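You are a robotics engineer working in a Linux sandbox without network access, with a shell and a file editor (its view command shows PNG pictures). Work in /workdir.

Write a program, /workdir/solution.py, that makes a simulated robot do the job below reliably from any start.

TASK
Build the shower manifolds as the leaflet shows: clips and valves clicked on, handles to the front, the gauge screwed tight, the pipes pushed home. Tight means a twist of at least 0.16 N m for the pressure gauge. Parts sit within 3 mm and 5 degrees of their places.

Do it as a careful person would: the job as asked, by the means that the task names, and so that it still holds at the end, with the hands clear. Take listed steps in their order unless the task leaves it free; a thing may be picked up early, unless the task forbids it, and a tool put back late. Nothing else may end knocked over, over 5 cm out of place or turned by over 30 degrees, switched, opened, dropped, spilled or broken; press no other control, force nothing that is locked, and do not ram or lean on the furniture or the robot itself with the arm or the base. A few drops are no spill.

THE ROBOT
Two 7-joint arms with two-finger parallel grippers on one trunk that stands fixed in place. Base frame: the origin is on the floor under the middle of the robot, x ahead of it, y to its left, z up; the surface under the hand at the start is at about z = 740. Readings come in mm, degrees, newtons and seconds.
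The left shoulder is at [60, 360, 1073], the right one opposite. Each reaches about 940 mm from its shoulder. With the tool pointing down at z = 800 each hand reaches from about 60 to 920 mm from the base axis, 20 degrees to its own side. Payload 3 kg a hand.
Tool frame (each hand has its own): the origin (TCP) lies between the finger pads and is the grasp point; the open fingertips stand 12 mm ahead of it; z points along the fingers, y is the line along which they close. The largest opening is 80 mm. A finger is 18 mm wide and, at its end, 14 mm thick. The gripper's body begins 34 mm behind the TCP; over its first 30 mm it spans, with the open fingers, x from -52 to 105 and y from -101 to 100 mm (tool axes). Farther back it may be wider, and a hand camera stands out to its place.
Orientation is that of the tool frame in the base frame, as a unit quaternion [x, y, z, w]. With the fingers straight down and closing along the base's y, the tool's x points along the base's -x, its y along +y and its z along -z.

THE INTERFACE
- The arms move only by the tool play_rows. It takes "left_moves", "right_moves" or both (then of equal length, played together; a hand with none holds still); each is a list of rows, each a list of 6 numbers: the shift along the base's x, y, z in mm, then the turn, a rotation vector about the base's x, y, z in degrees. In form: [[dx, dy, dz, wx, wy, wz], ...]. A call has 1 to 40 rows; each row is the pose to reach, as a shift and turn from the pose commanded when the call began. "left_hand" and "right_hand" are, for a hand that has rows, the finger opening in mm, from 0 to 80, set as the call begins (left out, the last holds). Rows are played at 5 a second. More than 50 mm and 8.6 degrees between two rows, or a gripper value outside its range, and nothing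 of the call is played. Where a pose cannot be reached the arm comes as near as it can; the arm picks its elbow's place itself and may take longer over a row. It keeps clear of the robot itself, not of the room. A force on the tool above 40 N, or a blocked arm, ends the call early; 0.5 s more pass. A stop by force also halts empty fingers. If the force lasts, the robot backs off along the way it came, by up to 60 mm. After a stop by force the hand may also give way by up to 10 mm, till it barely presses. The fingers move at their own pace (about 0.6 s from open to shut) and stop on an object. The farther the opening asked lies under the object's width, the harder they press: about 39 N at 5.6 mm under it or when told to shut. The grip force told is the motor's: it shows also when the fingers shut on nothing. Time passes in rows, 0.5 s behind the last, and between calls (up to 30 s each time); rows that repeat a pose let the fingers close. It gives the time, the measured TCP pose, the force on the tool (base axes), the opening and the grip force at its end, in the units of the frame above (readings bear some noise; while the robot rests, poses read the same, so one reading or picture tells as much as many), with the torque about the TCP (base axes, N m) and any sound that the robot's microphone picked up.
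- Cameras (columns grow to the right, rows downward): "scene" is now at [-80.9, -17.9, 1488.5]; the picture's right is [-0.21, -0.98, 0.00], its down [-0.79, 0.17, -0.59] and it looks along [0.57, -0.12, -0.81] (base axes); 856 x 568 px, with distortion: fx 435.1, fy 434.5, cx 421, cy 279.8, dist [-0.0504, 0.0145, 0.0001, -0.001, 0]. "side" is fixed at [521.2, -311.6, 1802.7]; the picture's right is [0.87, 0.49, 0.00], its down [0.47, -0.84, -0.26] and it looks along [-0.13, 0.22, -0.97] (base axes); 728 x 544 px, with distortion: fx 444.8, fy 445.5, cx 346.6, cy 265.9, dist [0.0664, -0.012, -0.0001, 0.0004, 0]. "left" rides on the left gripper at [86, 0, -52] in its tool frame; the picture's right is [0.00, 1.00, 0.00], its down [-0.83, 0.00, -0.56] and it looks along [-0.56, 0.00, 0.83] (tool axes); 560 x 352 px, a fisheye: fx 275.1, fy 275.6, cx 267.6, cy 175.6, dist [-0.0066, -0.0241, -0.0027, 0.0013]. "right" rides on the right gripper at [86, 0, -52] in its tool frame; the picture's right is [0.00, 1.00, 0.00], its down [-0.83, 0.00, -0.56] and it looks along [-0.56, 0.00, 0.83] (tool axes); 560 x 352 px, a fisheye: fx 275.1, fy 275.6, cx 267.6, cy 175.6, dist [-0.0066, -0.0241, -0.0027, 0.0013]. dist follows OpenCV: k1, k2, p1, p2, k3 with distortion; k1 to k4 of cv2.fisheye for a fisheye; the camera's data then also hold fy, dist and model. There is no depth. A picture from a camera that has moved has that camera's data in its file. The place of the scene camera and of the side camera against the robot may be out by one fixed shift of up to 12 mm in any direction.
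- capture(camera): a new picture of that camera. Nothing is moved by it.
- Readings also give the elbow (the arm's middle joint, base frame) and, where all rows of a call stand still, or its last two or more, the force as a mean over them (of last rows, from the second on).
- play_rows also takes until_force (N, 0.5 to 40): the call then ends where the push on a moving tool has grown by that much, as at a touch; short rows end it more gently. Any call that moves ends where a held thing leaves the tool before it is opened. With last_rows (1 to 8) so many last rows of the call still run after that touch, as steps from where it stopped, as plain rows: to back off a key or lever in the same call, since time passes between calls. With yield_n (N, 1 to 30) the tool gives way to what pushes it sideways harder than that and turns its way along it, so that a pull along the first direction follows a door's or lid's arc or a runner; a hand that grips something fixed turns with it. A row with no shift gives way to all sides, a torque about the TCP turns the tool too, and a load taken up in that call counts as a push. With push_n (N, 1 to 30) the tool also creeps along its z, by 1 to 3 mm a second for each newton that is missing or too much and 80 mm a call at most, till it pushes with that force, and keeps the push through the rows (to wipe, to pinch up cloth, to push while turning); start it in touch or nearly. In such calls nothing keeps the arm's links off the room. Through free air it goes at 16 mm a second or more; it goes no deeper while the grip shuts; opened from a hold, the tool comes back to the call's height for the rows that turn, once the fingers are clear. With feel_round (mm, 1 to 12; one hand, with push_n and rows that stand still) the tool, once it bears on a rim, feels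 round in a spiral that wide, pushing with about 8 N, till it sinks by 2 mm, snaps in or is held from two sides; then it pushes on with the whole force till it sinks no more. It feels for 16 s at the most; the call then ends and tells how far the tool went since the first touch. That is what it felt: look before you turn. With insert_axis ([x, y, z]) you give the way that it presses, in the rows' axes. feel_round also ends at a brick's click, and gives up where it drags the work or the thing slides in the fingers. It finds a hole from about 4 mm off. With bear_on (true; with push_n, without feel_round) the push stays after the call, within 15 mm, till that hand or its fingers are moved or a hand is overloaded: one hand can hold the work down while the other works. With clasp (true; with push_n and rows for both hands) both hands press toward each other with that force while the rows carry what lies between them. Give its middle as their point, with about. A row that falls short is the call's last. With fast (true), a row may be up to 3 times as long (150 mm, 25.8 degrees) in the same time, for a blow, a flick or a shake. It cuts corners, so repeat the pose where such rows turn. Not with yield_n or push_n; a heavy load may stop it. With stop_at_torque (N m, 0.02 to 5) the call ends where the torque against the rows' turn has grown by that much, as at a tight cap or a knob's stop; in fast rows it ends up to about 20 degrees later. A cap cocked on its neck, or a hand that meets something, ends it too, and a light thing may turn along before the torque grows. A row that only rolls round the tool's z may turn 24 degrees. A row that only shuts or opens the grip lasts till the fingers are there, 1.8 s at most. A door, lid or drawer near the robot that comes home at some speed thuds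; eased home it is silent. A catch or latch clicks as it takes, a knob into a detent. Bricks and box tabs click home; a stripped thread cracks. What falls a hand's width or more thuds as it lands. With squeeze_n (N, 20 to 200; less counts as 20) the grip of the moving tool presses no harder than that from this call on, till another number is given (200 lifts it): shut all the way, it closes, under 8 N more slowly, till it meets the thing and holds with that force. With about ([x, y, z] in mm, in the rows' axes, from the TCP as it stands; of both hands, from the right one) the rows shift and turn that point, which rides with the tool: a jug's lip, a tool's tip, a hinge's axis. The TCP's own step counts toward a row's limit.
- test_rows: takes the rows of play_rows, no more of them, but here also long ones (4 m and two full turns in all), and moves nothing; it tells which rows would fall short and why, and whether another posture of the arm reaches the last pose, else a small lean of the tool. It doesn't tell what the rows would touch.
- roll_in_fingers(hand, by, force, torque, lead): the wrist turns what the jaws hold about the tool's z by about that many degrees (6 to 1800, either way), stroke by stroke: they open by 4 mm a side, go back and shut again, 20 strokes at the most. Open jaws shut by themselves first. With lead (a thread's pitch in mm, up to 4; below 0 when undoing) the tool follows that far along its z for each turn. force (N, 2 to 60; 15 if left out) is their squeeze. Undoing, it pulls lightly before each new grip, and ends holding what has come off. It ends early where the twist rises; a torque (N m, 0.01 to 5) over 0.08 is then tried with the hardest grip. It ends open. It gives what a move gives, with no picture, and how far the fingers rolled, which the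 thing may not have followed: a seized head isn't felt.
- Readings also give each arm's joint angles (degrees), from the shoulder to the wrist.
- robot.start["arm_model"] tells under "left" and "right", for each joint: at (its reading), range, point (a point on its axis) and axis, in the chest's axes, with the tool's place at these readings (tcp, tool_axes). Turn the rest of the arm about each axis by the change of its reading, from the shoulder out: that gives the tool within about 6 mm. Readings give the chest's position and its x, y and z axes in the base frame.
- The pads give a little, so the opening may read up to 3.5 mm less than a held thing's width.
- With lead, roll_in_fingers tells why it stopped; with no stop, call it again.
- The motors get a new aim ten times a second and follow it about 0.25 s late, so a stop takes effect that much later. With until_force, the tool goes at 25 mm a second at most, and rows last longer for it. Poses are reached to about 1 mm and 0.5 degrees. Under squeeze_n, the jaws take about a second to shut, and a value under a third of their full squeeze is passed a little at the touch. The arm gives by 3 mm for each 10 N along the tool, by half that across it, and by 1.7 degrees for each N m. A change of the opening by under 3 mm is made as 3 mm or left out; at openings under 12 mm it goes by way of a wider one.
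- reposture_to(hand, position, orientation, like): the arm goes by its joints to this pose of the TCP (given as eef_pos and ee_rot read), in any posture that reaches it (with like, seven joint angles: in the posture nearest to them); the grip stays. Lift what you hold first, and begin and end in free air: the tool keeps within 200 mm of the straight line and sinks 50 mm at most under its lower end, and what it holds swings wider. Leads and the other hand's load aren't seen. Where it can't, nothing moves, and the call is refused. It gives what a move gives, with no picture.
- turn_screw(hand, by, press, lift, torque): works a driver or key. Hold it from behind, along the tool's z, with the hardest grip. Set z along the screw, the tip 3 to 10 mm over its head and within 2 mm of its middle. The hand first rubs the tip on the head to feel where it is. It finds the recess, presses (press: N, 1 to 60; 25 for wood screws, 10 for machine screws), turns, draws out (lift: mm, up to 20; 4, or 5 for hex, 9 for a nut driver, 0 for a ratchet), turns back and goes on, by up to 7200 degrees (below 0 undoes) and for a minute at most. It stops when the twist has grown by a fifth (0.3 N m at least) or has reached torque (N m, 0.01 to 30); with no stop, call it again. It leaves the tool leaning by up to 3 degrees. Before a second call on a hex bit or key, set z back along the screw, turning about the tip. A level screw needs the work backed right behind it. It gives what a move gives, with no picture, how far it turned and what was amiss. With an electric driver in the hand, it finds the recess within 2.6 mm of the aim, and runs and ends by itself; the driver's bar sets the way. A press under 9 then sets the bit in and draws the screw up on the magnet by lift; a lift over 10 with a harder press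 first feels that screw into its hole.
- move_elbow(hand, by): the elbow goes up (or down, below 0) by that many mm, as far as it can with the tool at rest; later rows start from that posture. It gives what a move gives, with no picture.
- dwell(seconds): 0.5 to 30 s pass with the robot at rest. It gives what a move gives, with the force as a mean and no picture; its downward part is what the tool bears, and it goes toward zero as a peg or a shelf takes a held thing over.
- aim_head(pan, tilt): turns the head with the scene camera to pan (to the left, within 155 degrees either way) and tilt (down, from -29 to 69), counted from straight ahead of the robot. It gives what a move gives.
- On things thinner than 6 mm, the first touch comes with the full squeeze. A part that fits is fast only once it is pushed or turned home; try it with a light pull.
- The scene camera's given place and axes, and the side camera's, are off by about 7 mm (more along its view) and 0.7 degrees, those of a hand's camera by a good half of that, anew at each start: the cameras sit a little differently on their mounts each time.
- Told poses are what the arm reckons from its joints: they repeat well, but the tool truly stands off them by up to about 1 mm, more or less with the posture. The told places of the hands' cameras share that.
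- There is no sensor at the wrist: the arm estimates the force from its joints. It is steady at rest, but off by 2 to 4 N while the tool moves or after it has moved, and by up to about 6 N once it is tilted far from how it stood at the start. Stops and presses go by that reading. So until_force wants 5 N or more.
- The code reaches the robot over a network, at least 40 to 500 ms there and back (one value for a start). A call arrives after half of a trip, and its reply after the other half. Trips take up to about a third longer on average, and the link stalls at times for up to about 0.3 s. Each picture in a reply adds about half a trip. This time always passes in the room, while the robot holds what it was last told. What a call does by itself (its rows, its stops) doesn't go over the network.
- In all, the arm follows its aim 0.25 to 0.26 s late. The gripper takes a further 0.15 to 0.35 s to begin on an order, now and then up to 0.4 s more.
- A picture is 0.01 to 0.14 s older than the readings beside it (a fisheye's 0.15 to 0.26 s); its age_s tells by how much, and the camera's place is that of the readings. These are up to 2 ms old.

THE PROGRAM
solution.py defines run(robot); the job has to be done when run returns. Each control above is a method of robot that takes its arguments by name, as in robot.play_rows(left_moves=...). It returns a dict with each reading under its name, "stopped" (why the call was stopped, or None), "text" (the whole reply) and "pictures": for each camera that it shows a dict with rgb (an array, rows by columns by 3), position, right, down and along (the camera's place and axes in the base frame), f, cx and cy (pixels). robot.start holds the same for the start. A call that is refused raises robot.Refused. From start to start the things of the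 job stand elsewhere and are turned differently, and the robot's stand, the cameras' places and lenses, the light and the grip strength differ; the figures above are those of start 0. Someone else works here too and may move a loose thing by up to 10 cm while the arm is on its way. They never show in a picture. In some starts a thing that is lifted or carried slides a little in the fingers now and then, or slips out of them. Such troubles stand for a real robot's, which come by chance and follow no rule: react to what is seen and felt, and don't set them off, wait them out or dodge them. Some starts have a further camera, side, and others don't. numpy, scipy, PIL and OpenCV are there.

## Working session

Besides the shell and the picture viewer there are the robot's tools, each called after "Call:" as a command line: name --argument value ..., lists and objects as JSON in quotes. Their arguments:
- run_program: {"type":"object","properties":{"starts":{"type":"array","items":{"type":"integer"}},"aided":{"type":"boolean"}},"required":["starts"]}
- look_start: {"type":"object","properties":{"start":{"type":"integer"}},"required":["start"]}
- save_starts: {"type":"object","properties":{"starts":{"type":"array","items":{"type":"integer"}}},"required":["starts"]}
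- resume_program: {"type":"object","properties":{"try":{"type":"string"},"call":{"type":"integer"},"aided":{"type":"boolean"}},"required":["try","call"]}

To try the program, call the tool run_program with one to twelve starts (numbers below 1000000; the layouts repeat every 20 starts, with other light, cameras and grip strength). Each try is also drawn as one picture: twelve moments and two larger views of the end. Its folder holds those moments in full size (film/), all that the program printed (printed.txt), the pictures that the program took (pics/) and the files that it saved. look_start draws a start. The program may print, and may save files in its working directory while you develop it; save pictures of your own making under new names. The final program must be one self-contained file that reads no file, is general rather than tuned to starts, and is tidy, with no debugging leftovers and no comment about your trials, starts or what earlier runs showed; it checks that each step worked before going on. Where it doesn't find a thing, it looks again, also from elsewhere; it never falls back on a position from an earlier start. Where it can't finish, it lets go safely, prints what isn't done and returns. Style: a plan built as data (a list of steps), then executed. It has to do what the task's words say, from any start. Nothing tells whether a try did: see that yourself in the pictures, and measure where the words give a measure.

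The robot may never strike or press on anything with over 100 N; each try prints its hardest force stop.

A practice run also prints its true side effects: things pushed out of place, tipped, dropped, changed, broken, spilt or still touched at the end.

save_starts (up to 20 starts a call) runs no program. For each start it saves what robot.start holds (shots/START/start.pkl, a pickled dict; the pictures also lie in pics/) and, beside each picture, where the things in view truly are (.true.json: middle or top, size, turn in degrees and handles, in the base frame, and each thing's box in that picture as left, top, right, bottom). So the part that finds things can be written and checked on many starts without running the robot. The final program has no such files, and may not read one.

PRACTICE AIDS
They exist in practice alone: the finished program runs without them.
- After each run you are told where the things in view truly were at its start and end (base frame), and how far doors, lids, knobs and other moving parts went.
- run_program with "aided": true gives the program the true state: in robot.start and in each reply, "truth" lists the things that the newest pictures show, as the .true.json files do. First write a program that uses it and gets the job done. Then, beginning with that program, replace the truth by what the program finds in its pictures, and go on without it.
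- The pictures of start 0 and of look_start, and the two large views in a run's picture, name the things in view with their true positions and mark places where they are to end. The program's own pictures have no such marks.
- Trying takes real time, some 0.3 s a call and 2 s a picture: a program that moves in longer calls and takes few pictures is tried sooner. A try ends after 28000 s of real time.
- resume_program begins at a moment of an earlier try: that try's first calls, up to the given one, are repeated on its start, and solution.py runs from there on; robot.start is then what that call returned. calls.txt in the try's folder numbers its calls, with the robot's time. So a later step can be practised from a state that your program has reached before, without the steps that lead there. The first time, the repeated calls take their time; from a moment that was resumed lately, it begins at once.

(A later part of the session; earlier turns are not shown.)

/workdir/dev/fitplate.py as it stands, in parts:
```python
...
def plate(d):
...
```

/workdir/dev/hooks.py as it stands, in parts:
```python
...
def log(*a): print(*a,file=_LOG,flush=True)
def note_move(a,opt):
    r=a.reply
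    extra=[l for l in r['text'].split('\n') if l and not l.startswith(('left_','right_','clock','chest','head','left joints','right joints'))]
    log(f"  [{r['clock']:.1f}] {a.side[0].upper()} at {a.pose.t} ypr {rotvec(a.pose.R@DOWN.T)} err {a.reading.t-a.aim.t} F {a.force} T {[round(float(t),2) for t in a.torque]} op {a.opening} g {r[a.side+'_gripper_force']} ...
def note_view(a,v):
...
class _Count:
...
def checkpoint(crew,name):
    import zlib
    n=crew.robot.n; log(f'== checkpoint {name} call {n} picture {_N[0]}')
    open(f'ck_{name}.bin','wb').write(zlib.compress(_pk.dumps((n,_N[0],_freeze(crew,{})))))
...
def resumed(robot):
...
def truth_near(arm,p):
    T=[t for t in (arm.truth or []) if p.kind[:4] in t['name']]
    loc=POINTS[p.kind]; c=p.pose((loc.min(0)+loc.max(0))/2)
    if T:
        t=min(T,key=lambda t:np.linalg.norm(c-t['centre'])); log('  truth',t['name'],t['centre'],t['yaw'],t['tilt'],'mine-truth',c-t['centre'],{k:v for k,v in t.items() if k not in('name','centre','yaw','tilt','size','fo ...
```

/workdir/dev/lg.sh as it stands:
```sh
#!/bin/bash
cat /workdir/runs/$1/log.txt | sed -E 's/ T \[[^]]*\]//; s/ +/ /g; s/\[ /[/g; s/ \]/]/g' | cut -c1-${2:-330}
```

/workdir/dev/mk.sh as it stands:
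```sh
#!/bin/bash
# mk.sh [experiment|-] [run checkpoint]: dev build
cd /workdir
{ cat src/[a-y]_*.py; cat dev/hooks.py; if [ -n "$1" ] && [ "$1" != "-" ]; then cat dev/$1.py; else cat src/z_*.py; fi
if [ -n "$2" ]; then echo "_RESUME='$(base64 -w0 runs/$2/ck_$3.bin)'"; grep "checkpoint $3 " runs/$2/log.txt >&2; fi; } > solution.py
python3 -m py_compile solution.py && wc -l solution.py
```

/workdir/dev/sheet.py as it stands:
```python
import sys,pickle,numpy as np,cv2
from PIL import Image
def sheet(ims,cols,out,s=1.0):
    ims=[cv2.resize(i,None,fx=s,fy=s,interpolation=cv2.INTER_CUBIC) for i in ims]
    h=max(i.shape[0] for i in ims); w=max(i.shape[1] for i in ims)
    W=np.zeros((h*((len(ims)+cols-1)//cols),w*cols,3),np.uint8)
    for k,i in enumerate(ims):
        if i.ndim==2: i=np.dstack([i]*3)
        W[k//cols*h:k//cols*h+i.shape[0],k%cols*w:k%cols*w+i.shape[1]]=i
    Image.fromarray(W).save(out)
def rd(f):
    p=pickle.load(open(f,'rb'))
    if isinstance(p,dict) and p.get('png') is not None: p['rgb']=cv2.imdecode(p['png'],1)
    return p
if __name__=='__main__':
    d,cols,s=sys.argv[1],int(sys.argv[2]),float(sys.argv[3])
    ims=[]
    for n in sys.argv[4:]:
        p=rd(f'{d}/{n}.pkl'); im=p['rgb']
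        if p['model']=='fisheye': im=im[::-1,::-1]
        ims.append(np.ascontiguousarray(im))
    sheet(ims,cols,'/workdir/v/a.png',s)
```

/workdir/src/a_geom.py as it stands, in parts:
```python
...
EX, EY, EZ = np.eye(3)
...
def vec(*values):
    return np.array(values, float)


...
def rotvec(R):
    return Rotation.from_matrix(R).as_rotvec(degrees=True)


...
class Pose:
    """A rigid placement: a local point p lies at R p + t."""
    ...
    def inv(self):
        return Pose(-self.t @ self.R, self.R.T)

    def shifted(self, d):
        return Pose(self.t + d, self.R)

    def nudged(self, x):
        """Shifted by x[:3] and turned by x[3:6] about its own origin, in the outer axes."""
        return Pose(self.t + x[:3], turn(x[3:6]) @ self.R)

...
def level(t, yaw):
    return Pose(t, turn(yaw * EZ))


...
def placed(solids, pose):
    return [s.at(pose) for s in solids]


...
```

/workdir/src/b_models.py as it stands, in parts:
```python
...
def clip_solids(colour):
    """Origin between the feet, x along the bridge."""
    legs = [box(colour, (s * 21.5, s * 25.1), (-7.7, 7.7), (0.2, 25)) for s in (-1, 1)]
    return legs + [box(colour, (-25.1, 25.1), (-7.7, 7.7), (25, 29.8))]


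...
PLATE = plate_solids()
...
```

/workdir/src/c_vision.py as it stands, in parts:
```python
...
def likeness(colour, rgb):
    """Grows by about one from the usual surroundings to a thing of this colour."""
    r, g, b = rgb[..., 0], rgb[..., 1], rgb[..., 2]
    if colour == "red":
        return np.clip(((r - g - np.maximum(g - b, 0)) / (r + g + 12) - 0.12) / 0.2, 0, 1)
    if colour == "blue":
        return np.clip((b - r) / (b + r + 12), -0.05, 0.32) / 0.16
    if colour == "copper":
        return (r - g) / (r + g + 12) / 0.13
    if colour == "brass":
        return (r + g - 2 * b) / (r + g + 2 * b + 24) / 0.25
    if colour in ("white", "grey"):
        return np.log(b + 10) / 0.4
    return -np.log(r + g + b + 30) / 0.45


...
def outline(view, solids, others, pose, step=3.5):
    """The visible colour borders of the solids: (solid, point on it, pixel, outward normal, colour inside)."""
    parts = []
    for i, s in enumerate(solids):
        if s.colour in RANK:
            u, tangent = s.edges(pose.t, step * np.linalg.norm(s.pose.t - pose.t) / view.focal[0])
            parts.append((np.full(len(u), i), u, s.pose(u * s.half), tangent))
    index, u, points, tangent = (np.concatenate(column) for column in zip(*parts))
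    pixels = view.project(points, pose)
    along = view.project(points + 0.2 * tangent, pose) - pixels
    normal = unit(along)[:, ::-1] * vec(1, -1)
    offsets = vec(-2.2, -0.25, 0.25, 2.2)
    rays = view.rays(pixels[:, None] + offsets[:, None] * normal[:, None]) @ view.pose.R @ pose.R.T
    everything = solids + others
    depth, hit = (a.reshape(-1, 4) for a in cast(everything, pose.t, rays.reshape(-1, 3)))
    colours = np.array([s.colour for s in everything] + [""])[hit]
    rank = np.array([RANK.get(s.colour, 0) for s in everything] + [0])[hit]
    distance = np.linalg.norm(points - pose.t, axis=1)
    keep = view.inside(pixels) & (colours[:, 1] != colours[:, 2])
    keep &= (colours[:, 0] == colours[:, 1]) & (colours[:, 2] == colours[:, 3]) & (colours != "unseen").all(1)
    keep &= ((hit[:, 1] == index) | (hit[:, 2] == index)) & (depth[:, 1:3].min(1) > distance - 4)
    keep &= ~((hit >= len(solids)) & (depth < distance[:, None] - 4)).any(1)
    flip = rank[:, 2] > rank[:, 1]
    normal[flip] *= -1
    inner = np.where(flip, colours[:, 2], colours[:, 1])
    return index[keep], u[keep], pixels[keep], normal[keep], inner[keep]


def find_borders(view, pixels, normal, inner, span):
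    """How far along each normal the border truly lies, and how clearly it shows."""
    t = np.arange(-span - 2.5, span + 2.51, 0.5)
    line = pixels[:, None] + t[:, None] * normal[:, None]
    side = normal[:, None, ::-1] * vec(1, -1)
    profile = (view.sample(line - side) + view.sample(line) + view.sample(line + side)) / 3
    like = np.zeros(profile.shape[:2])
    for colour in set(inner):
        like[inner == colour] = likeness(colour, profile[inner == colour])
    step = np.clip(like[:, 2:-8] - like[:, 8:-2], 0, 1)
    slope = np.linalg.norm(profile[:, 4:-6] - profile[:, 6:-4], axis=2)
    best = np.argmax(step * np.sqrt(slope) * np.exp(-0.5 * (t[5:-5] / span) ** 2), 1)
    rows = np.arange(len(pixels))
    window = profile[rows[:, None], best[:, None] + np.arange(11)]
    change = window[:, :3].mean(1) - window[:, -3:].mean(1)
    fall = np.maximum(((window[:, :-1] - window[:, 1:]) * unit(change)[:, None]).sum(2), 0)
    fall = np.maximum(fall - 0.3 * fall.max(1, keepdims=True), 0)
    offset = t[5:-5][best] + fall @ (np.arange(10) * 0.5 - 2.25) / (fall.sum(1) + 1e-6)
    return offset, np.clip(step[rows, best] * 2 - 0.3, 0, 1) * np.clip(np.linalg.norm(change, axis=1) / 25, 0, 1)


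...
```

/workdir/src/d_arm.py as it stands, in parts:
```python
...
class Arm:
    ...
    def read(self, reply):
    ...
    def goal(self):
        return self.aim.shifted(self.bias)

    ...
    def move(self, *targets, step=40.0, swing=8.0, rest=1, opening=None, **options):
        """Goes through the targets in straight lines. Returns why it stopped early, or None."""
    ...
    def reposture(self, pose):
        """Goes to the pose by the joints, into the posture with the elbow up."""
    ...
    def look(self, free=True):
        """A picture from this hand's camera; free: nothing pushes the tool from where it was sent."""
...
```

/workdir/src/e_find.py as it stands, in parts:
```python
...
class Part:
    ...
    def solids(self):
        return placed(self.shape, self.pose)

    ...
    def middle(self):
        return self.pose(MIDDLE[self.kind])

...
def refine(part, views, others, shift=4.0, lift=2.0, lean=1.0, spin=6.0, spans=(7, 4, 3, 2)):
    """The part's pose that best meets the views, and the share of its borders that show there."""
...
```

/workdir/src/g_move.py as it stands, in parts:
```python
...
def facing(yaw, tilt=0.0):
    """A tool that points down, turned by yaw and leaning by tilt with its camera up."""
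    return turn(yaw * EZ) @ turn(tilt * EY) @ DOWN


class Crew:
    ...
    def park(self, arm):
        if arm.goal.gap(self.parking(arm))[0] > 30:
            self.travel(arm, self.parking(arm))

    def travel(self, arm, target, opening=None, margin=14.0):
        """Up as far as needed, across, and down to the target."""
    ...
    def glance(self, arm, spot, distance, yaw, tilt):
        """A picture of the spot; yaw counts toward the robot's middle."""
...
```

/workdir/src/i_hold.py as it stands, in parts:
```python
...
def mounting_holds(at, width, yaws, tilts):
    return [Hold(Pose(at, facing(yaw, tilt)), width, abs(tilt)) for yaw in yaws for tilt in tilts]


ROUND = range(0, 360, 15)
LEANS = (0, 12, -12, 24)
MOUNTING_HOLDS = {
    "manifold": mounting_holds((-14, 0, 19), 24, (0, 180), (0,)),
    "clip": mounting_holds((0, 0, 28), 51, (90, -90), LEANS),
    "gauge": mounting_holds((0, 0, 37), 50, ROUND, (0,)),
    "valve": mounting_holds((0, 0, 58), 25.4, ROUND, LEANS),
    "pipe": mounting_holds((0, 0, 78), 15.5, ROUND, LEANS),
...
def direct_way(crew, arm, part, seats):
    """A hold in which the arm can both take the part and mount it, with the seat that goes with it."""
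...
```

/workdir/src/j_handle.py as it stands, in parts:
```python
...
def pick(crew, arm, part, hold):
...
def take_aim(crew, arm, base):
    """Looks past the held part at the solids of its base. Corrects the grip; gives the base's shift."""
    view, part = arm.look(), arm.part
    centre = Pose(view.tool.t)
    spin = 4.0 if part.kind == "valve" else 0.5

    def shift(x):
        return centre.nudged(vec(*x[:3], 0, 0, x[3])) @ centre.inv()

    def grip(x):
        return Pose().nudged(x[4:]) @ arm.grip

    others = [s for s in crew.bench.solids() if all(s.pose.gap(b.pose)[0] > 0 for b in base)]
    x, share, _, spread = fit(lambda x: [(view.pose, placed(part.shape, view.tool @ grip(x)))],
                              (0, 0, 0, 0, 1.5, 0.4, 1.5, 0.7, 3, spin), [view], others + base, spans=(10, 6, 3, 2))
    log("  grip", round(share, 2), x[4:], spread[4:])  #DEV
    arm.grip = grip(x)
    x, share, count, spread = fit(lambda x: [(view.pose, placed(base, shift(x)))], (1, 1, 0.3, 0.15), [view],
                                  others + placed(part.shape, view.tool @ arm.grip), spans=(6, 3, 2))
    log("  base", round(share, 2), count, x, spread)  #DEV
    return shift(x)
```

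View /workdir/v/a.png

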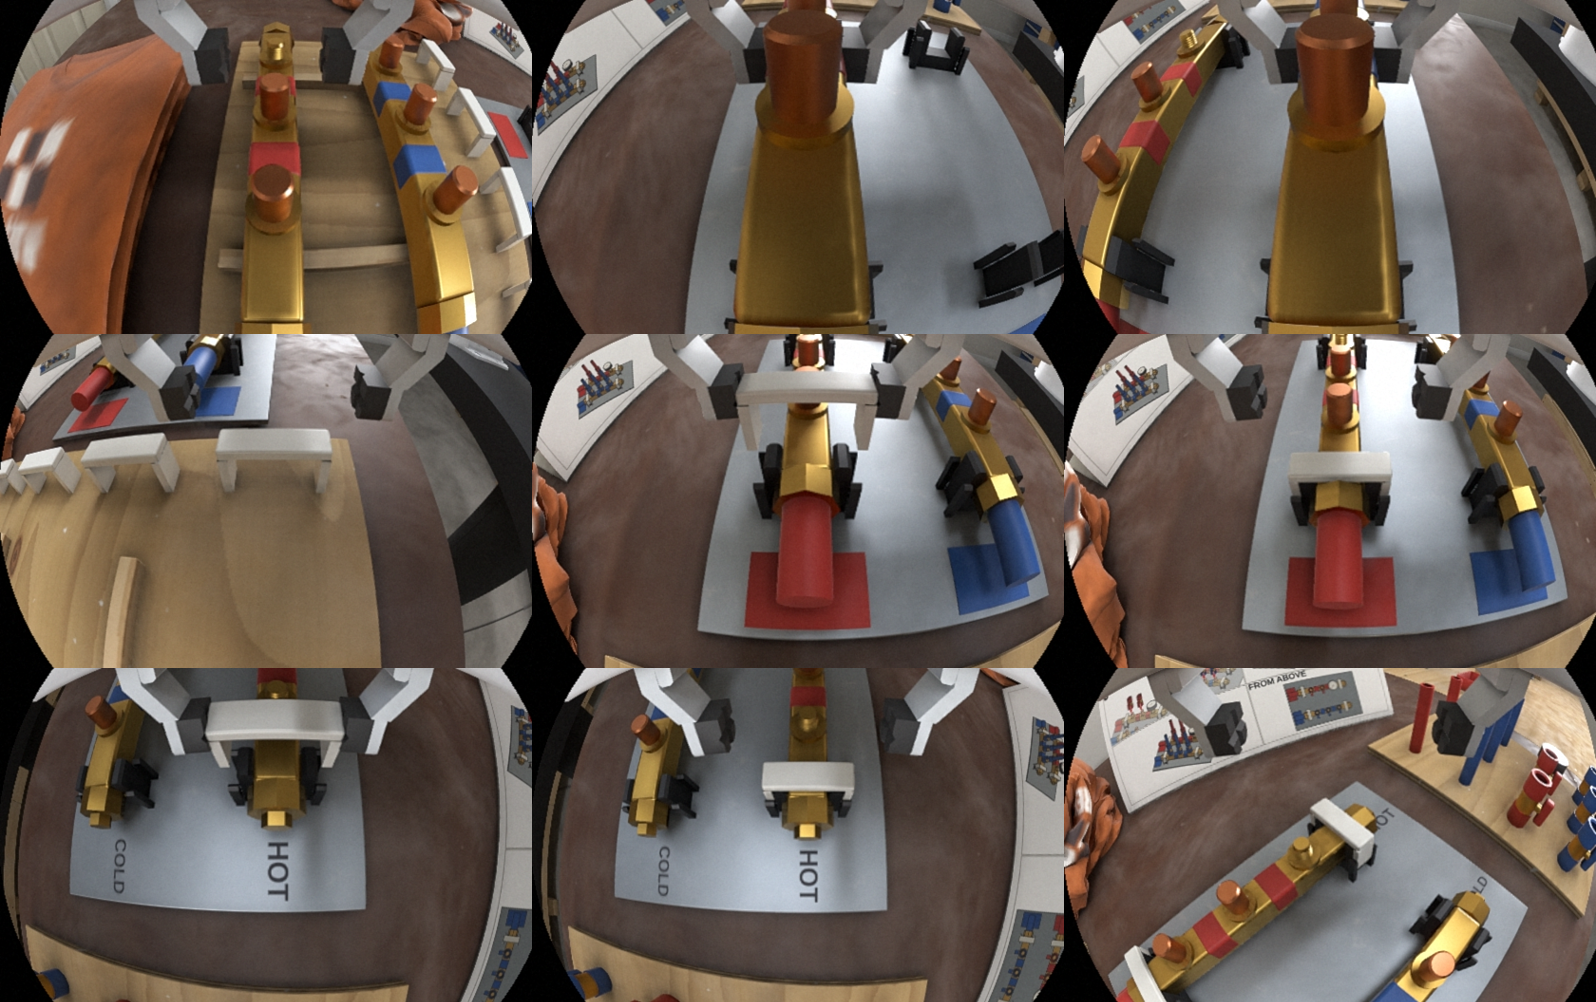

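```bash
cd /workdir && python3 - <<'E'
p='/workdir/src/c_vision.py'; s=open(p).read()
s=s.replace('''    inner = np.where(flip, colours[:, 2], colours[:, 1])
''','''    inner = np.where(flip, colours[:, 2], colours[:, 1])
    inner = np.where((inner == "white") & (colours == "grey").any(1), "pale", inner)
''').replace('''    if colour in ("white", "grey"):''','''    if colour in ("white", "pale", "grey"):''').replace('''    step = np.clip(like[:, 2:-8] - like[:, 8:-2], 0, 1)
''','''    step = like[:, 2:-8] - like[:, 8:-2]
    step = np.clip(np.where((inner == "pale")[:, None], 1.5 * np.abs(step), step), 0, 1)
''')
open(p,'w').write(s)
p='/workdir/dev/hooks.py'; s=open(p).read()
s=s.replace("'right joints'))]","'right joints','stopped in'))]").replace("{r['stopped'] or ''}","{(r['stopped'] or '').replace('; the commanded pose now lies on the row','#').split('#')[0].replace('the force on the tool changed by as much as was asked','FORCE')}")
open(p,'w').write(s)
p='/workdir/src/j_handle.py'; s=open(p).read()
s=s.replace("(0, 0, 0, 0, 1.5, 0.4, 1.5, 0.7, 3, spin)","(0, 0, 0, 0, 0.6, 0.2, 0.6, 0.15, 0.3, spin)")
open(p,'w').write(s)
E
cat > dev/e7.py <<'E'
def raw(arm,name,**kw):
    arm.read(getattr(arm.robot,name)(**kw)); arm.aim=arm.reading; note_move(arm,kw)
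def fetch(crew,arm,sort,seats,key=lambda p:-p.middle[1]):
    for part in sorted([p for p in crew.bench.loose if p.sort==sort],key=key):
        way=direct_way(crew,arm,part,seats)
        if way: break
    pick(crew,arm,part,way[0]); return (part,)+way
def lineup(crew,arm,seat,H,base):
    crew.travel(arm,(seat@arm.grip.inv()).shifted(H*EZ))
    tool=take_aim(crew,arm,base)@seat@arm.grip.inv(); log('target',tool.t); return tool
def done(crew,arm,part,hold,seat):
    b=crew.bench
    arm.move(opening=hold.width+10,rest=0); arm.part=None
    arm.move(arm.goal.shifted(45*EZ)); part.pose=seat; b.mounted.append(part)
    pose,share=refine(part,[arm.look()],b.solids(part),shift=.5,lift=4,lean=1,spin=2)
    log('mounted',part,round(share,2),pose.t-seat.t,rotvec(pose.R@seat.R.T)); part.pose=pose; truth_near(arm,part)
def run(robot):
    robot=_Count(robot); crew=resumed(robot); b=crew.bench; L,R=crew.arms['left'],crew.arms['right']; L.part=None
    clip=b.mounted[-1]
    top=Pose(clip.pose((0,0,30))+10*EZ,facing(-90))
    crew.travel(L,top.shifted(12*EZ),opening=0)
    L.move(top.shifted(-2*EZ),step=3,until_force=6)
    L.move(push_n=22,rest=7)
    L.move(L.goal.shifted(30*EZ))
    for y in (92,-92):
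        part,hold,seat=fetch(crew,L,('clip','white'),[b.plate@level((-55,y,14.8),a) for a in (0,180)])
        tool=lineup(crew,L,seat,30,placed(PLATE,b.plate))
        L.move(tool.shifted(24*EZ),tool.shifted(-1*EZ),step=4,until_force=7)
        if y>0: L.move(push_n=22,rest=7,insert_axis=[0,0,-1]) if 0 else L.move(push_n=22,rest=7)
        else: L.move(L.goal.shifted(-10*EZ),step=1.2,until_force=20,rest=0)
        done(crew,L,part,hold,seat)
    crew.park(L)
    checkpoint(crew,'g')
    hot=b.mounted[0]
    part,hold,seat=fetch(crew,R,('gauge','black'),[hot.pose@level((55,0,28),a) for a in range(0,360,15)])
    seat=Pose(seat.t,facing(130)@hold.tool.R.T)
    tool=lineup(crew,R,seat,26,hot.solids)
    R.move(tool.shifted(18*EZ),tool,step=2,until_force=5)
    checkpoint(crew,'g2')
    for i in range(4):
        R.move(R.goal.nudged(vec(0,0,0,0,0,-55)),swing=20,push_n=6,stop_at_torque=0.12)
    raw(R,'roll_in_fingers',hand='right',by=1080,force=15,torque=0.2,lead=1.5)
    R.move(opening=70,rest=0); R.part=None
    R.move(R.goal.shifted(45*EZ)); part.pose=seat; b.mounted.append(part)
    pose,share=refine(part,[R.look()],b.solids(part),shift=.5,lift=4,lean=1,spin=0); log('gauge',share,pose.t-seat.t)
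    checkpoint(crew,'v')
E
dev/mk.sh e7 009_start10 4
```

```text
1357 solution.py
== checkpoint 4 call 180 picture 39
```

Call:
resume_program --try "009_start10" --call 180 --aided true

```text
start 10: the program crashed; ended at 306 s after 2 calls; force stops 0; side effects: none; picture: runs/010_start10/film.png
truly, at the start (base frame, mm): hot manifold middle [544.0, 229.0, 785.0], turned 1.0 degrees; red pipe tail middle [646.0, -423.0, 797.0], turned -93.0 degrees; red pipe tail middle [643.0, -498.0, 797.0], turned -93.0 degrees; cold manifold middle [546.0, 148.0, 785.0], turned 1.0 degrees; blue pipe tail middle [571.0, -420.0, 797.0], turned -93.0 degrees; blue pipe tail middle [568.0, -495.0, 797.0], turned -93.0 degrees; blue pipe tail middle [564.0, -570.0, 797.0], turned -93.0 degrees; red push-fit valve middle [489.0, -416.0, 784.0], turned -93.0 degrees; red push-fit valve middle [485.0, -491.0, 784.0], turned -93.0 degrees; blue push-fit valve middle [409.0, -412.0, 784.0], turned -93.0 degrees; blue push-fit valve middle [405.0, -487.0, 784.0], turned -93.0 degrees; blue push-fit valve middle [402.0, -562.0, 784.0], turned -93.0 degrees; saddle clip middle [433.0, 69.0, 767.0], turned -89.0 degrees; saddle clip middle [513.0, 71.0, 767.0], turned -89.0 degrees; saddle clip middle [593.0, 72.0, 767.0], turned -89.0 degrees; saddle clip middle [673.0, 74.0, 767.0], turned -89.0 degrees
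truly, at the end (base frame, mm): hot manifold middle [605.0, -140.0, 784.0], turned -90.0 degrees; red pipe tail middle [646.0, -423.0, 797.0], turned -93.0 degrees; red pipe tail middle [643.0, -498.0, 797.0], turned -93.0 degrees; cold manifold middle [495.0, -138.0, 784.0], turned -90.0 degrees; blue pipe tail middle [571.0, -420.0, 797.0], turned -93.0 degrees; blue pipe tail middle [568.0, -495.0, 797.0], turned -93.0 degrees; blue pipe tail middle [564.0, -570.0, 797.0], turned -93.0 degrees; red push-fit valve middle [489.0, -416.0, 784.0], turned -93.0 degrees; red push-fit valve middle [485.0, -491.0, 784.0], turned -93.0 degrees; blue push-fit valve middle [409.0, -412.0, 784.0], turned -93.0 degrees; blue push-fit valve middle [405.0, -487.0, 784.0], turned -93.0 degrees; blue push-fit valve middle [402.0, -562.0, 784.0], turned -93.0 degrees; saddle clip middle [605.0, -68.0, 777.0], turned -90.0 degrees; saddle clip middle [605.0, -252.0, 778.0], turned 90.0 degrees; saddle clip middle [593.0, 72.0, 767.0], turned -89.0 degrees; saddle clip middle [673.0, 74.0, 767.0], turned -89.0 degrees
Traceback (most recent call last):
  File "solution.py", line 1331, in run
    crew.travel(L,top.shifted(12*EZ),opening=0)
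    ~~~~~~~~~~~^^^^^^^^^^^^^^^^^^^^^^^^^^^^^^^^
  File "solution.py", line 1034, in travel
    arm.reposture(raised(target, height))
    ~~~~~~~~~~~~~^^^^^^^^^^^^^^^^^^^^^^^^
  File "solution.py", line 602, in reposture
    raise Trouble(f"the {self.side} arm does not reach")
<run_path>.Trouble: the left arm does not reach
```

```bash
cd /workdir; ls runs; dev/lg.sh 010_start10 500 | sed -E 's/ q \[[^]]*\]//' 
```

```text
002_start0
003_start0
004_start15
004_start7
005_start0
006_start0
007_start10
007_start3
008_start10
008_start3
009_start10
010_start10
 test left left hand would fall short: row 2, 3 (row 2: the arm is stretched; short by 10.0 mm and 14.0 degrees; no clear posture reaches the last pose from here; it does with the tool turned by [-21.0, -21.0, 0.0] degrees about the base axes)
 [305.9] L at [583.9 -228.5 1021.2] ypr [-0.9 -2. -45.] err [-0.9 0.1 0.3] F [0.4 -1.5 1.1] op 0.0 g 29.1 {'left_hand': 0.0} 
```

```bash
cd /workdir && python3 - <<'E'
p='/workdir/dev/e7.py'; s=open(p).read()
s=s.replace('''+10*EZ,facing(-90))''','''+12*EZ,facing(90,24))''').replace('''    L.move(push_n=22,rest=7)
    L.move(L.goal.shifted(30*EZ))''','''    L.move(L.goal.shifted(-12*EZ),step=1.2,until_force=20,rest=0)
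    L.move(L.goal.shifted(30*EZ))''')
open(p,'w').write(s)
E
dev/mk.sh e7 009_start10 4
```

```text
1357 solution.py
== checkpoint 4 call 180 picture 39
```

Call:
resume_program --try "009_start10" --call 180 --aided true

```text
start 10: the program ran to its end; ended at 473 s after 53 calls; force stops 0; side effects: none; picture: runs/011_start10/film.png
truly, at the start (base frame, mm): hot manifold middle [544.0, 229.0, 785.0], turned 1.0 degrees; red pipe tail middle [646.0, -423.0, 797.0], turned -93.0 degrees; red pipe tail middle [643.0, -498.0, 797.0], turned -93.0 degrees; cold manifold middle [546.0, 148.0, 785.0], turned 1.0 degrees; blue pipe tail middle [571.0, -420.0, 797.0], turned -93.0 degrees; blue pipe tail middle [568.0, -495.0, 797.0], turned -93.0 degrees; blue pipe tail middle [564.0, -570.0, 797.0], turned -93.0 degrees; red push-fit valve middle [489.0, -416.0, 784.0], turned -93.0 degrees; red push-fit valve middle [485.0, -491.0, 784.0], turned -93.0 degrees; blue push-fit valve middle [409.0, -412.0, 784.0], turned -93.0 degrees; blue push-fit valve middle [405.0, -487.0, 784.0], turned -93.0 degrees; blue push-fit valve middle [402.0, -562.0, 784.0], turned -93.0 degrees; saddle clip middle [433.0, 69.0, 767.0], turned -89.0 degrees; saddle clip middle [513.0, 71.0, 767.0], turned -89.0 degrees; saddle clip middle [593.0, 72.0, 767.0], turned -89.0 degrees; saddle clip middle [673.0, 74.0, 767.0], turned -89.0 degrees
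truly, at the end (base frame, mm): hot manifold middle [605.0, -140.0, 784.0], turned -90.0 degrees; red pipe tail middle [646.0, -423.0, 797.0], turned -93.0 degrees; red pipe tail middle [643.0, -498.0, 797.0], turned -93.0 degrees; cold manifold middle [495.0, -138.0, 784.0], turned -90.0 degrees; blue pipe tail middle [571.0, -420.0, 797.0], turned -93.0 degrees; blue pipe tail middle [568.0, -495.0, 797.0], turned -93.0 degrees; blue pipe tail middle [564.0, -570.0, 797.0], turned -93.0 degrees; red push-fit valve middle [489.0, -416.0, 784.0], turned -93.0 degrees; red push-fit valve middle [485.0, -491.0, 784.0], turned -93.0 degrees; blue push-fit valve middle [409.0, -412.0, 784.0], turned -93.0 degrees; blue push-fit valve middle [405.0, -487.0, 784.0], turned -93.0 degrees; blue push-fit valve middle [402.0, -562.0, 784.0], turned -93.0 degrees; saddle clip middle [605.0, -68.0, 777.0], turned -90.0 degrees; saddle clip middle [605.0, -252.0, 777.0], turned 90.0 degrees; saddle clip middle [495.0, -252.0, 778.0], turned -90.0 degrees; saddle clip middle [495.0, -68.0, 777.0], turned -90.0 degrees
```

```bash
cd /workdir; dev/lg.sh 011_start10 500 | sed -E 's/ q \[[^]]*\]//' 
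```

```text
 [309.1] L at [605.5 -251.1 816.7] ypr [-19. 19.1 88.5] err [-0.6 -0.3 -0.3] F [-0.9 -0.5 -0.6] op 0.0 g 29.4 {'left_hand': 0.0} 
 [311.4] L at [606.2 -251.3 807.3] ypr [-19. 19.1 88.5] err [0.1 -0.5 4.3] F [-0.5 0. 1.2] op 0.0 g 29.5 {'until_force': 6} stopped in row 6 (left hand): FORCE 
 [314.8] L at [606.4 -252. 806.8] ypr [-19. 19.1 88.5] err [0.2 -0.7 11.5] F [-0.7 -1.3 0.7] op 0.0 g 29.1 {'until_force': 20} stopped in row 10 (left hand): FORCE ['heard: snap']
 [316.1] L at [606.1 -251.6 837.3] ypr [-19.1 19.1 88.5] err [-0.3 0.4 0.5] F [-0.3 0. 0.7] op 0.0 g 29.0 
 [323.0] L at [672.9 75.2 809.9] ypr [9.3 9.5 -87.8] err [0.3 0.9 -0.5] F [-0.2 -0.2 -0.2] op 64.3 g 0.0 {'left_hand': 64.0} 
 [323.0] L picture p040 off [-0.1 1.2 -0.2] bias [0.7 0.2 1.]
 pick clip 0.88 [0.7 0.7 0.1] [-0.1 0.1 -0.2]
 [326.2] L at [672.8 74.5 780.3] ypr [9.3 9.5 -87.8] err [-0.5 -0.6 -0.2] F [0.5 -2. 0.4] op 64.3 g 0.0 {'until_force': 9} 
 [328.3] L at [672.8 74.5 780.4] ypr [9.3 9.5 -87.8] err [-0.5 -0.6 -0.1] F [0.6 -2. 0.3] op 50.4 g 38.1 {'left_hand': 0.0} 
 [330.0] L at [673.3 74.4 812.3] ypr [9.1 9.5 -87.7] err [0. -0.7 -0.2] F [1. -0.3 -1.1] op 50.4 g 37.9 
 [333.4] L at [495.7 -67.5 819.4] ypr [9.4 9.7 -89.6] err [0.1 -0.6 -0.5] F [-0.3 -0.9 -0.6] op 50.4 g 38.2 
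 [333.4] L picture p041 off [0.4 -0.4 -0.3] bias [0.7 0.2 1.]
 grip 0.75 [0.2 0.2 -0. -0.1 -0. -0.] [0.3 0.1 0.2 0.1 0.3 0.4]
 base 0.97 597 [0.6 -0.2 0.2 0.] [0. 0. 0.1 0.]
target [496. -67.3 790.]
 [337.0] L at [495.9 -67.8 802.3] ypr [9.7 9.3 -89.6] err [-0. -0.5 13.3] F [0. 0.2 -0.4] op 50.4 g 37.9 {'until_force': 7} stopped in row 8 (left hand): FORCE 
 [339.6] L at [496.1 -66.9 789.8] ypr [9.3 9.2 -89.6] err [0.2 0.9 -12.5] F [-0.9 -3.6 13.6] op 50.4 g 38.0 {'push_n': 22} ['heard: snap']
 [341.9] L at [496.1 -66.9 789.8] ypr [9.3 9.2 -89.6] err [0. 0. 0.] F [-0.7 -2.4 0.6] op 61.4 g 0.1 {'left_hand': 61.0} 
 [343.5] L at [495. -63.1 823.4] ypr [9.3 9.2 -89.6] err [-1.1 3.8 -11.4] F [-0.2 -0.8 -0.6] op 61.4 g 0.0 
 [343.5] L picture p042 off [0.2 0.3 0.] bias [0.8 0.3 1.]
mounted clip 0.41 [0. 0. 0.] [-0.5 -0. -0.2]
 truth saddle clip [495.0, -68.0, 777.0] -90.0 0 mine-truth [0.6 1.3 -0.2] 
 [346.9] L at [592.6 73.5 810.7] ypr [0.4 0.1 -88.4] err [0. 0.6 0.1] F [-1.1 -0.8 0.5] op 64.3 g 0.1 {'left_hand': 64.0} 
 [346.9] L picture p043 off [0. 0.5 0.2] bias [0.8 0.3 1.]
 pick clip 0.78 [1.3 0.9 -0.1] [0.1 -0.2 0.2]
 [350.2] L at [593.8 73.4 781.1] ypr [0.1 -0.1 -88.1] err [-0. -0.4 0.7] F [-0.2 -1.2 1.6] op 64.3 g 0.1 {'until_force': 9} 
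 [352.4] L at [593.8 73.4 781.] ypr [0.1 -0.1 -88.1] err [-0. -0.4 0.6] F [-0.3 -1.3 1.4] op 50.4 g 37.0 {'left_hand': 0.0} 
 [354.2] L at [593.4 73.5 812.1] ypr [0.1 -0.1 -88.1] err [-0.4 -0.3 -0.3] F [-0.2 -0.6 -0.5] op 50.4 g 38.2 
 [358.4] L at [495.9 -251. 820.2] ypr [0. 0. -89.8] err [-0.2 -0.1 0.4] F [-0.8 0.7 -0.6] op 50.4 g 38.1 
 [358.4] L picture p044 off [-0.4 -0.3 0.3] bias [0.8 0.2 1.]
 grip 0.75 [0.8 0. 0.1 -0. -0.2 -0.1] [0.3 0.1 0.2 0.1 0.3 0.4]
 base 0.9 204 [-0.1 -0.2 -0.1 -0.] [0.1 0.1 0.1 0.1]
target [496. -252. 789.7]
 [361.6] L at [496.9 -252. 803.4] ypr [0.1 0.1 -89.7] err [0.9 0. 14.6] F [-0.2 -1. 0.9] op 50.4 g 37.5 {'until_force': 7} stopped in row 7 (left hand): FORCE 
 [364.7] L at [496.4 -251.9 803.] ypr [0.4 -0.3 -89.7] err [-0.5 0.1 9.6] F [-2.1 1.5 1.3] op 50.4 g 37.5 {'until_force': 20} stopped in row 9 (left hand): FORCE 
 [366.3] L at [496.7 -252.1 803.] ypr [0. 0.3 -89.6] err [0.3 -0.2 0.] F [-1.2 -0.1 -0.] op 61.4 g 0.0 {'left_hand': 61.0} 
 [367.8] L at [496.1 -251.5 848.6] ypr [0. 0.1 -89.6] err [-0.3 0.4 0.6] F [0.2 -0.3 -1.7] op 61.4 g 0.0 
 [367.8] L picture p045 off [-0.2 0.6 0.2] bias [0.8 0.3 0.9]
mounted clip 0.66 [0.1 -0. 0.8] [-0.5 -0. -0.1]
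 truth saddle clip [495.0, -252.0, 778.0] -90.0 0 mine-truth [1.2 1.2 -0.4] 
 [373.9] L at [520.9 290.5 990.6] ypr [0.3 -0.2 0.] err [0.1 -0.8 -0.3] F [0.5 -1. 0.7] op 61.4 g 0.0 
== checkpoint g call 215 picture 45
 [377.8] R at [482.4 -550.8 824.] ypr [-0.4 0.2 44.7] err [-0.2 0.1 -0.6] F [-1.4 0. 0.] op 62.9 g 0.1 {'right_hand': 63.0} 
 [377.8] R picture p046 off [-0.4 0.1 -0.4] bias [0.2 0.6 -0.8]
 pick gauge 0.98 [0.2 0.3 -0.2] [-0. -0. 0.]
 [381.4] R at [483.2 -550.7 789.3] ypr [0.1 -0.1 44.7] err [0.4 -0.1 -0.2] F [-0.1 -0.7 0.8] op 62.9 g 0.2 {'until_force': 9} 
 [383.5] R at [483.1 -550.5 789.3] ypr [0.1 -0.1 45.1] err [0.3 0.1 -0.2] F [0.1 -0.1 0.5] op 49.4 g 38.0 {'right_hand': 0.0} 
 [385.3] R at [483.1 -550.3 821.4] ypr [0.1 -0.1 45.1] err [0.3 0.3 -0.1] F [-0.4 0. -1.7] op 49.4 g 38.1 
 [389.8] R at [605.9 -214.9 851.2] ypr [0.3 -0.3 130.1] err [0. 0.1 -0.] F [0.8 0.8 -1.3] op 49.4 g 38.1 
 [389.8] R picture p047 off [0.4 0. 0.] bias [0.2 0.6 -0.8]
 grip 0.84 [-0.4 0. -0.1 0. 0. -0.] [0.2 0.1 0.2 0.1 0.2 0.5]
 base 0.68 68 [-0.5 0.8 0.1 -0.] [0.2 0.3 0.3 0.1]
target [605.7 -214.4 825.2]
 [393.9] R at [605.7 -214.6 833.4] ypr [0.6 -0.1 130.1] err [0.1 -0.1 8.2] F [0.7 0.3 1.4] op 49.4 g 37.7 {'until_force': 5} stopped in row 12 (right hand): FORCE 
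== checkpoint g2 call 225 picture 47
 [395.8] R at [606.1 -214.5 833.1] ypr [0.2 0. 74.7] err [0.4 0.1 -0.3] F [-0.6 0.4 4.9] op 49.2 g 37.8 {'push_n': 6, 'stop_at_torque': 0.12} 
 [397.6] R at [606.4 -214.8 832.8] ypr [0.2 -0.2 19.7] err [0.3 -0.3 -0.3] F [1.3 0.6 3.9] op 49.2 g 38.3 {'push_n': 6, 'stop_at_torque': 0.12} 
 [399.8] R at [606.6 -215.4 832.5] ypr [0.2 -0.2 -35.6] err [0.2 -0.6 -0.3] F [-1.2 -1.2 4.9] op 49.2 g 37.7 {'push_n': 6, 'stop_at_torque': 0.12} 
 [401.4] R at [606.4 -215.5 832.4] ypr [0.2 -0.4 -50.8] err [-0.2 -0.1 -0.1] F [0.1 0.6 2.] op 49.2 g 37.7 {'push_n': 6, 'stop_at_torque': 0.12} stopped in row 3 (right hand): the torque grew by the amount asked; the commanded pose is now the measured one 
 [468.6] R at [605. -215.3 829.4] ypr [-0.6 0.1 -121.5] err [0. 0. 0.] F [0.9 1. 0.2] op 74.6 g 0.0 {'hand': 'right', 'by': 1080, 'force': 15, 'torque': 0.2, 'lead': 1.5} ['fingers rolled: 970.0', 'strokes: 6']
 [470.1] R at [605. -215.3 829.4] ypr [-0.6 0.1 -121.5] err [0. 0. 0.] F [1. 0.9 0.2] op 69.6 g 0.1 {'right_hand': 70.0} 
 [471.7] R at [604.3 -215.2 873.6] ypr [-0.6 0.3 -121.4] err [-0.7 0.1 -0.8] F [0.5 0.3 -0.6] op 69.6 g 0.0 
 [471.7] R picture p048 off [-0.1 0.6 -0.4] bias [0.3 0.7 -0.7]
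gauge 0.8877551020408163 [-0.2 0.2 3.1]
== checkpoint v call 233 picture 48
```

```bash
cd /workdir && sed -n '/checkpoint g /,$p' runs/011_start10/log.txt | grep -v picture | cut -c1-260; python3 dev/sheet.py runs/011_start10 3 0.95 p044 p045 p042 p046 p047 p048; cat runs/011_start10/calls.txt | tail -9
```

```text
  [377.8] R at [ 482.4 -550.8  824. ] ypr [-0.4  0.2 44.7] err [-0.2  0.1 -0.6] F [-1.4  0.   0. ] T [-0.14, -0.18, 0.09] op 62.9 g 0.1 q [-11  15 -12 144   7  22 -74] {'right_hand': 63.0}  
  pick gauge 0.98 [ 0.2  0.3 -0.2] [-0. -0.  0.]
  [381.4] R at [ 483.2 -550.7  789.3] ypr [ 0.1 -0.1 44.7] err [ 0.4 -0.1 -0.2] F [-0.1 -0.7  0.8] T [-0.16, -0.02, 0.06] op 62.9 g 0.2 q [-14  21  -9 143  11  17 -77] {'until_force': 9}  
  [383.5] R at [ 483.1 -550.5  789.3] ypr [ 0.1 -0.1 45.1] err [ 0.3  0.1 -0.2] F [ 0.1 -0.1  0.5] T [-0.19, -0.01, 0.04] op 49.4 g 38.0 q [-14  20  -9 143  11  17 -78] {'right_hand': 0.0}  
  [385.3] R at [ 483.1 -550.3  821.4] ypr [ 0.1 -0.1 45.1] err [ 0.3  0.3 -0.1] F [-0.4  0.  -1.7] T [0.01, -0.27, 0.07] op 49.4 g 38.1 q [-12  15 -11 144   8  22 -75]   
  [389.8] R at [ 605.9 -214.9  851.2] ypr [  0.3  -0.3 130.1] err [ 0.   0.1 -0. ] F [ 0.8  0.8 -1.3] T [-0.26, 0.1, 0.02] op 49.4 g 38.1 q [   5   23   10  124   -6   34 -111]   
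  grip 0.84 [-0.4  0.  -0.1  0.   0.  -0. ] [0.2 0.1 0.2 0.1 0.2 0.5]
  base 0.68 68 [-0.5  0.8  0.1 -0. ] [0.2 0.3 0.3 0.1]
target [ 605.7 -214.4  825.2]
  [393.9] R at [ 605.7 -214.6  833.4] ypr [  0.6  -0.1 130.1] err [ 0.1 -0.1  8.2] F [0.7 0.3 1.4] T [-0.05, 0.16, 0.02] op 49.4 g 37.7 q [   7   25    7  124   -5   32 -112] {'until_force': 5} stopped in row 12 (right hand): FORCE 
  [395.8] R at [ 606.1 -214.5  833.1] ypr [ 0.2  0.  74.7] err [ 0.4  0.1 -0.3] F [-0.6  0.4  4.9] T [0.06, 0.07, 0.14] op 49.2 g 37.8 q [ 17  25  -2 124   2  32 -62] {'push_n': 6, 'stop_at_torque': 0.12}  
  [397.6] R at [ 606.4 -214.8  832.8] ypr [ 0.2 -0.2 19.7] err [ 0.3 -0.3 -0.3] F [1.3 0.6 3.9] T [0.08, 0.03, -0.04] op 49.2 g 38.3 q [ 27  25 -12 124  10  31 -12] {'push_n': 6, 'stop_at_torque': 0.12}  
  [399.8] R at [ 606.6 -215.4  832.5] ypr [  0.2  -0.2 -35.6] err [ 0.2 -0.6 -0.3] F [-1.2 -1.2  4.9] T [-0.18, -0.08, -0.21] op 49.2 g 37.7 q [ 37  26 -21 124  18  32  38] {'push_n': 6, 'stop_at_torque': 0.12}  
  [401.4] R at [ 606.4 -215.5  832.4] ypr [  0.2  -0.4 -50.8] err [-0.2 -0.1 -0.1] F [0.1 0.6 2. ] T [-0.04, 0.01, -0.24] op 49.2 g 37.7 q [ 39  27 -23 124  20  32  52] {'push_n': 6, 'stop_at_torque': 0.12} stopped in row 3 (right hand): the torque grew by the
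  [468.6] R at [ 605.  -215.3  829.4] ypr [  -0.6    0.1 -121.5] err [0. 0. 0.] F [0.9 1.  0.2] T [-0.06, -0.12, -0.04] op 74.6 g 0.0 q [ 45  29 -30 123  25  34 119] {'hand': 'right', 'by': 1080, 'force': 15, 'torque': 0.2, 'lead': 1.5}  ['fingers rolled: 970.
  [470.1] R at [ 605.  -215.3  829.4] ypr [  -0.6    0.1 -121.5] err [0. 0. 0.] F [1.  0.9 0.2] T [-0.05, -0.12, -0.06] op 69.6 g 0.1 q [ 45  29 -30 123  25  34 119] {'right_hand': 70.0}  
  [471.7] R at [ 604.3 -215.2  873.6] ypr [  -0.6    0.3 -121.4] err [-0.7  0.1 -0.8] F [ 0.5  0.3 -0.6] T [-0.1, -0.14, 0.05] op 69.6 g 0.0 q [ 55  26 -40 123  25  40 119]   
gauge 0.8877551020408163 [-0.2  0.2  3.1]
225 393.9 s play_rows
226 395.8 s play_rows
227 397.6 s play_rows
228 399.8 s play_rows
229 401.4 s play_rows
230 468.6 s roll_in_fingers
231 470.1 s play_rows
232 471.7 s play_rows
233 472.2 s capture
```

View /workdir/v/a.png

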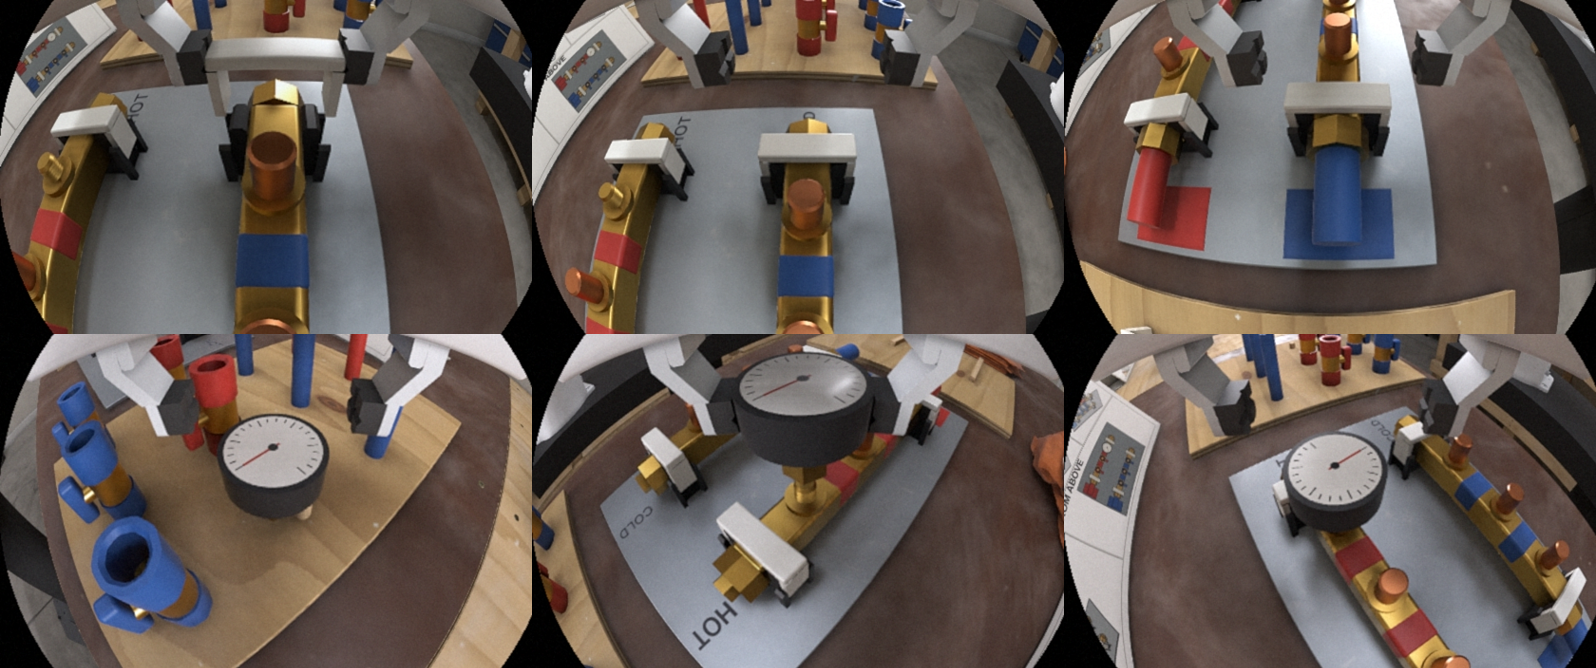

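```bash
cd /workdir && sed -i 's/(s \* 21.5, s \* 25.1)/(s * 21.5, s * 25.35)/; s/(-25.1, 25.1), (-7.7, 7.7)/(-25.35, 25.35), (-7.7, 7.7)/' src/b_models.py && python3 - <<'E'
s=open('/workdir/dev/e7.py').read()
s=s[:s.index('def run')]
s+='''
def run(robot):
    robot=_Count(robot); crew=resumed(robot); b=crew.bench; L,R=crew.arms['left'],crew.arms['right']
    g=b.mounted[-1]; hot,cold=b.mounted[:2]
    tool=Pose(g.pose((0,0,40)),facing(70))
    R.reposture(tool.shifted(110*EZ)); R.move(tool.shifted(35*EZ),opening=63); R.look()
    R.move(tool,step=8,until_force=9); R.move(opening=0,rest=0)
    roll=lambda a,**k: R.move(R.goal.nudged(vec(0,0,0,0,0,-a)),swing=12,rest=2,**k)
    roll(0)
    for a in (2,2,2,-6,-10,-30,10,10,10,5,5,5,5,5,5,5,5,10,10,10,10,10):
        roll(a)
        if 'heard' in R.reply['text']: break
    R.move(opening=66,rest=0); R.move(R.goal.shifted(45*EZ)); R.look()
    slots=[(hot,-55,'red'),(hot,0,'red'),(cold,-55,'blue'),(cold,0,'blue'),(cold,55,'blue')]
    valves=[]
    for k,(m,x,c) in enumerate(slots):
        checkpoint(crew,f'v{k}')
        if k==3: MOUNTING_HOLDS['valve']=mounting_holds((0,0,58),25.4,ROUND,(24,))
        if k==4: MOUNTING_HOLDS['valve']=mounting_holds((0,0,58),25.4,ROUND,LEANS)
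        part,hold,seat=fetch(crew,R,('valve',c),[m.pose@level((x,0,28),90)])
        tool=lineup(crew,R,seat,30,m.solids)
        if k==2: tool=tool.shifted(vec(1.5,-1.5,0))
        R.move(tool.shifted(25*EZ),tool.shifted(-1*EZ),step=3,until_force=6)
        if k==0:
            for i in range(14):
                R.move(R.goal.shifted(-1.5*EZ),rest=2)
                if R.force[2]>30: break
        elif k==2: R.move(push_n=22,feel_round=3,rest=3); log(R.reply['text'][-600:])
        elif k==3:
            try: R.move(push_n=22,rest=8,insert_axis=[0,0,-1])
            except Exception as e: log('refused',e); R.move(push_n=22,feel_round=2,rest=3,insert_axis=[0,0,-1])
        elif k==4: R.move(tool.shifted(-9*EZ),step=1.5,until_force=24,rest=0)
        else: R.move(push_n=22,rest=8)
        done(crew,R,part,hold,seat); valves.append(part)
    for k,v in enumerate(valves):
        checkpoint(crew,f'p{k}')
        part,hold,seat=fetch(crew,R,('pipe',v.colour),[v.pose@level((0,0,44),a) for a in range(0,360,30)])
        tool=lineup(crew,R,seat,30,v.solids)
        if k==2: tool=tool.shifted(vec(1.5,-1.5,0))
        R.move(tool.shifted(25*EZ),tool.shifted(-1*EZ),step=3,until_force=6)
        if k==0:
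            for i in range(14):
                R.move(R.goal.shifted(-1.5*EZ),rest=2)
                if R.force[2]>30: break
        elif k==2: R.move(push_n=22,feel_round=3,rest=3); log(R.reply['text'][-600:])
        else: R.move(push_n=22,rest=8)
        if k==3: R.move(R.goal.shifted(6*EZ),step=1,until_force=6); R.move(push_n=22,rest=5)
        done(crew,R,part,hold,seat)
    checkpoint(crew,'end')
    for w in ((260,0,0),(260,60,-5),(260,-45,0)): crew.glance(R,b.plate((0,0,70)),*w)
'''
open('/workdir/dev/e8.py','w').write(s)
E
dev/mk.sh e8 011_start10 v
```

```text
1377 solution.py
== checkpoint v call 233 picture 48
```

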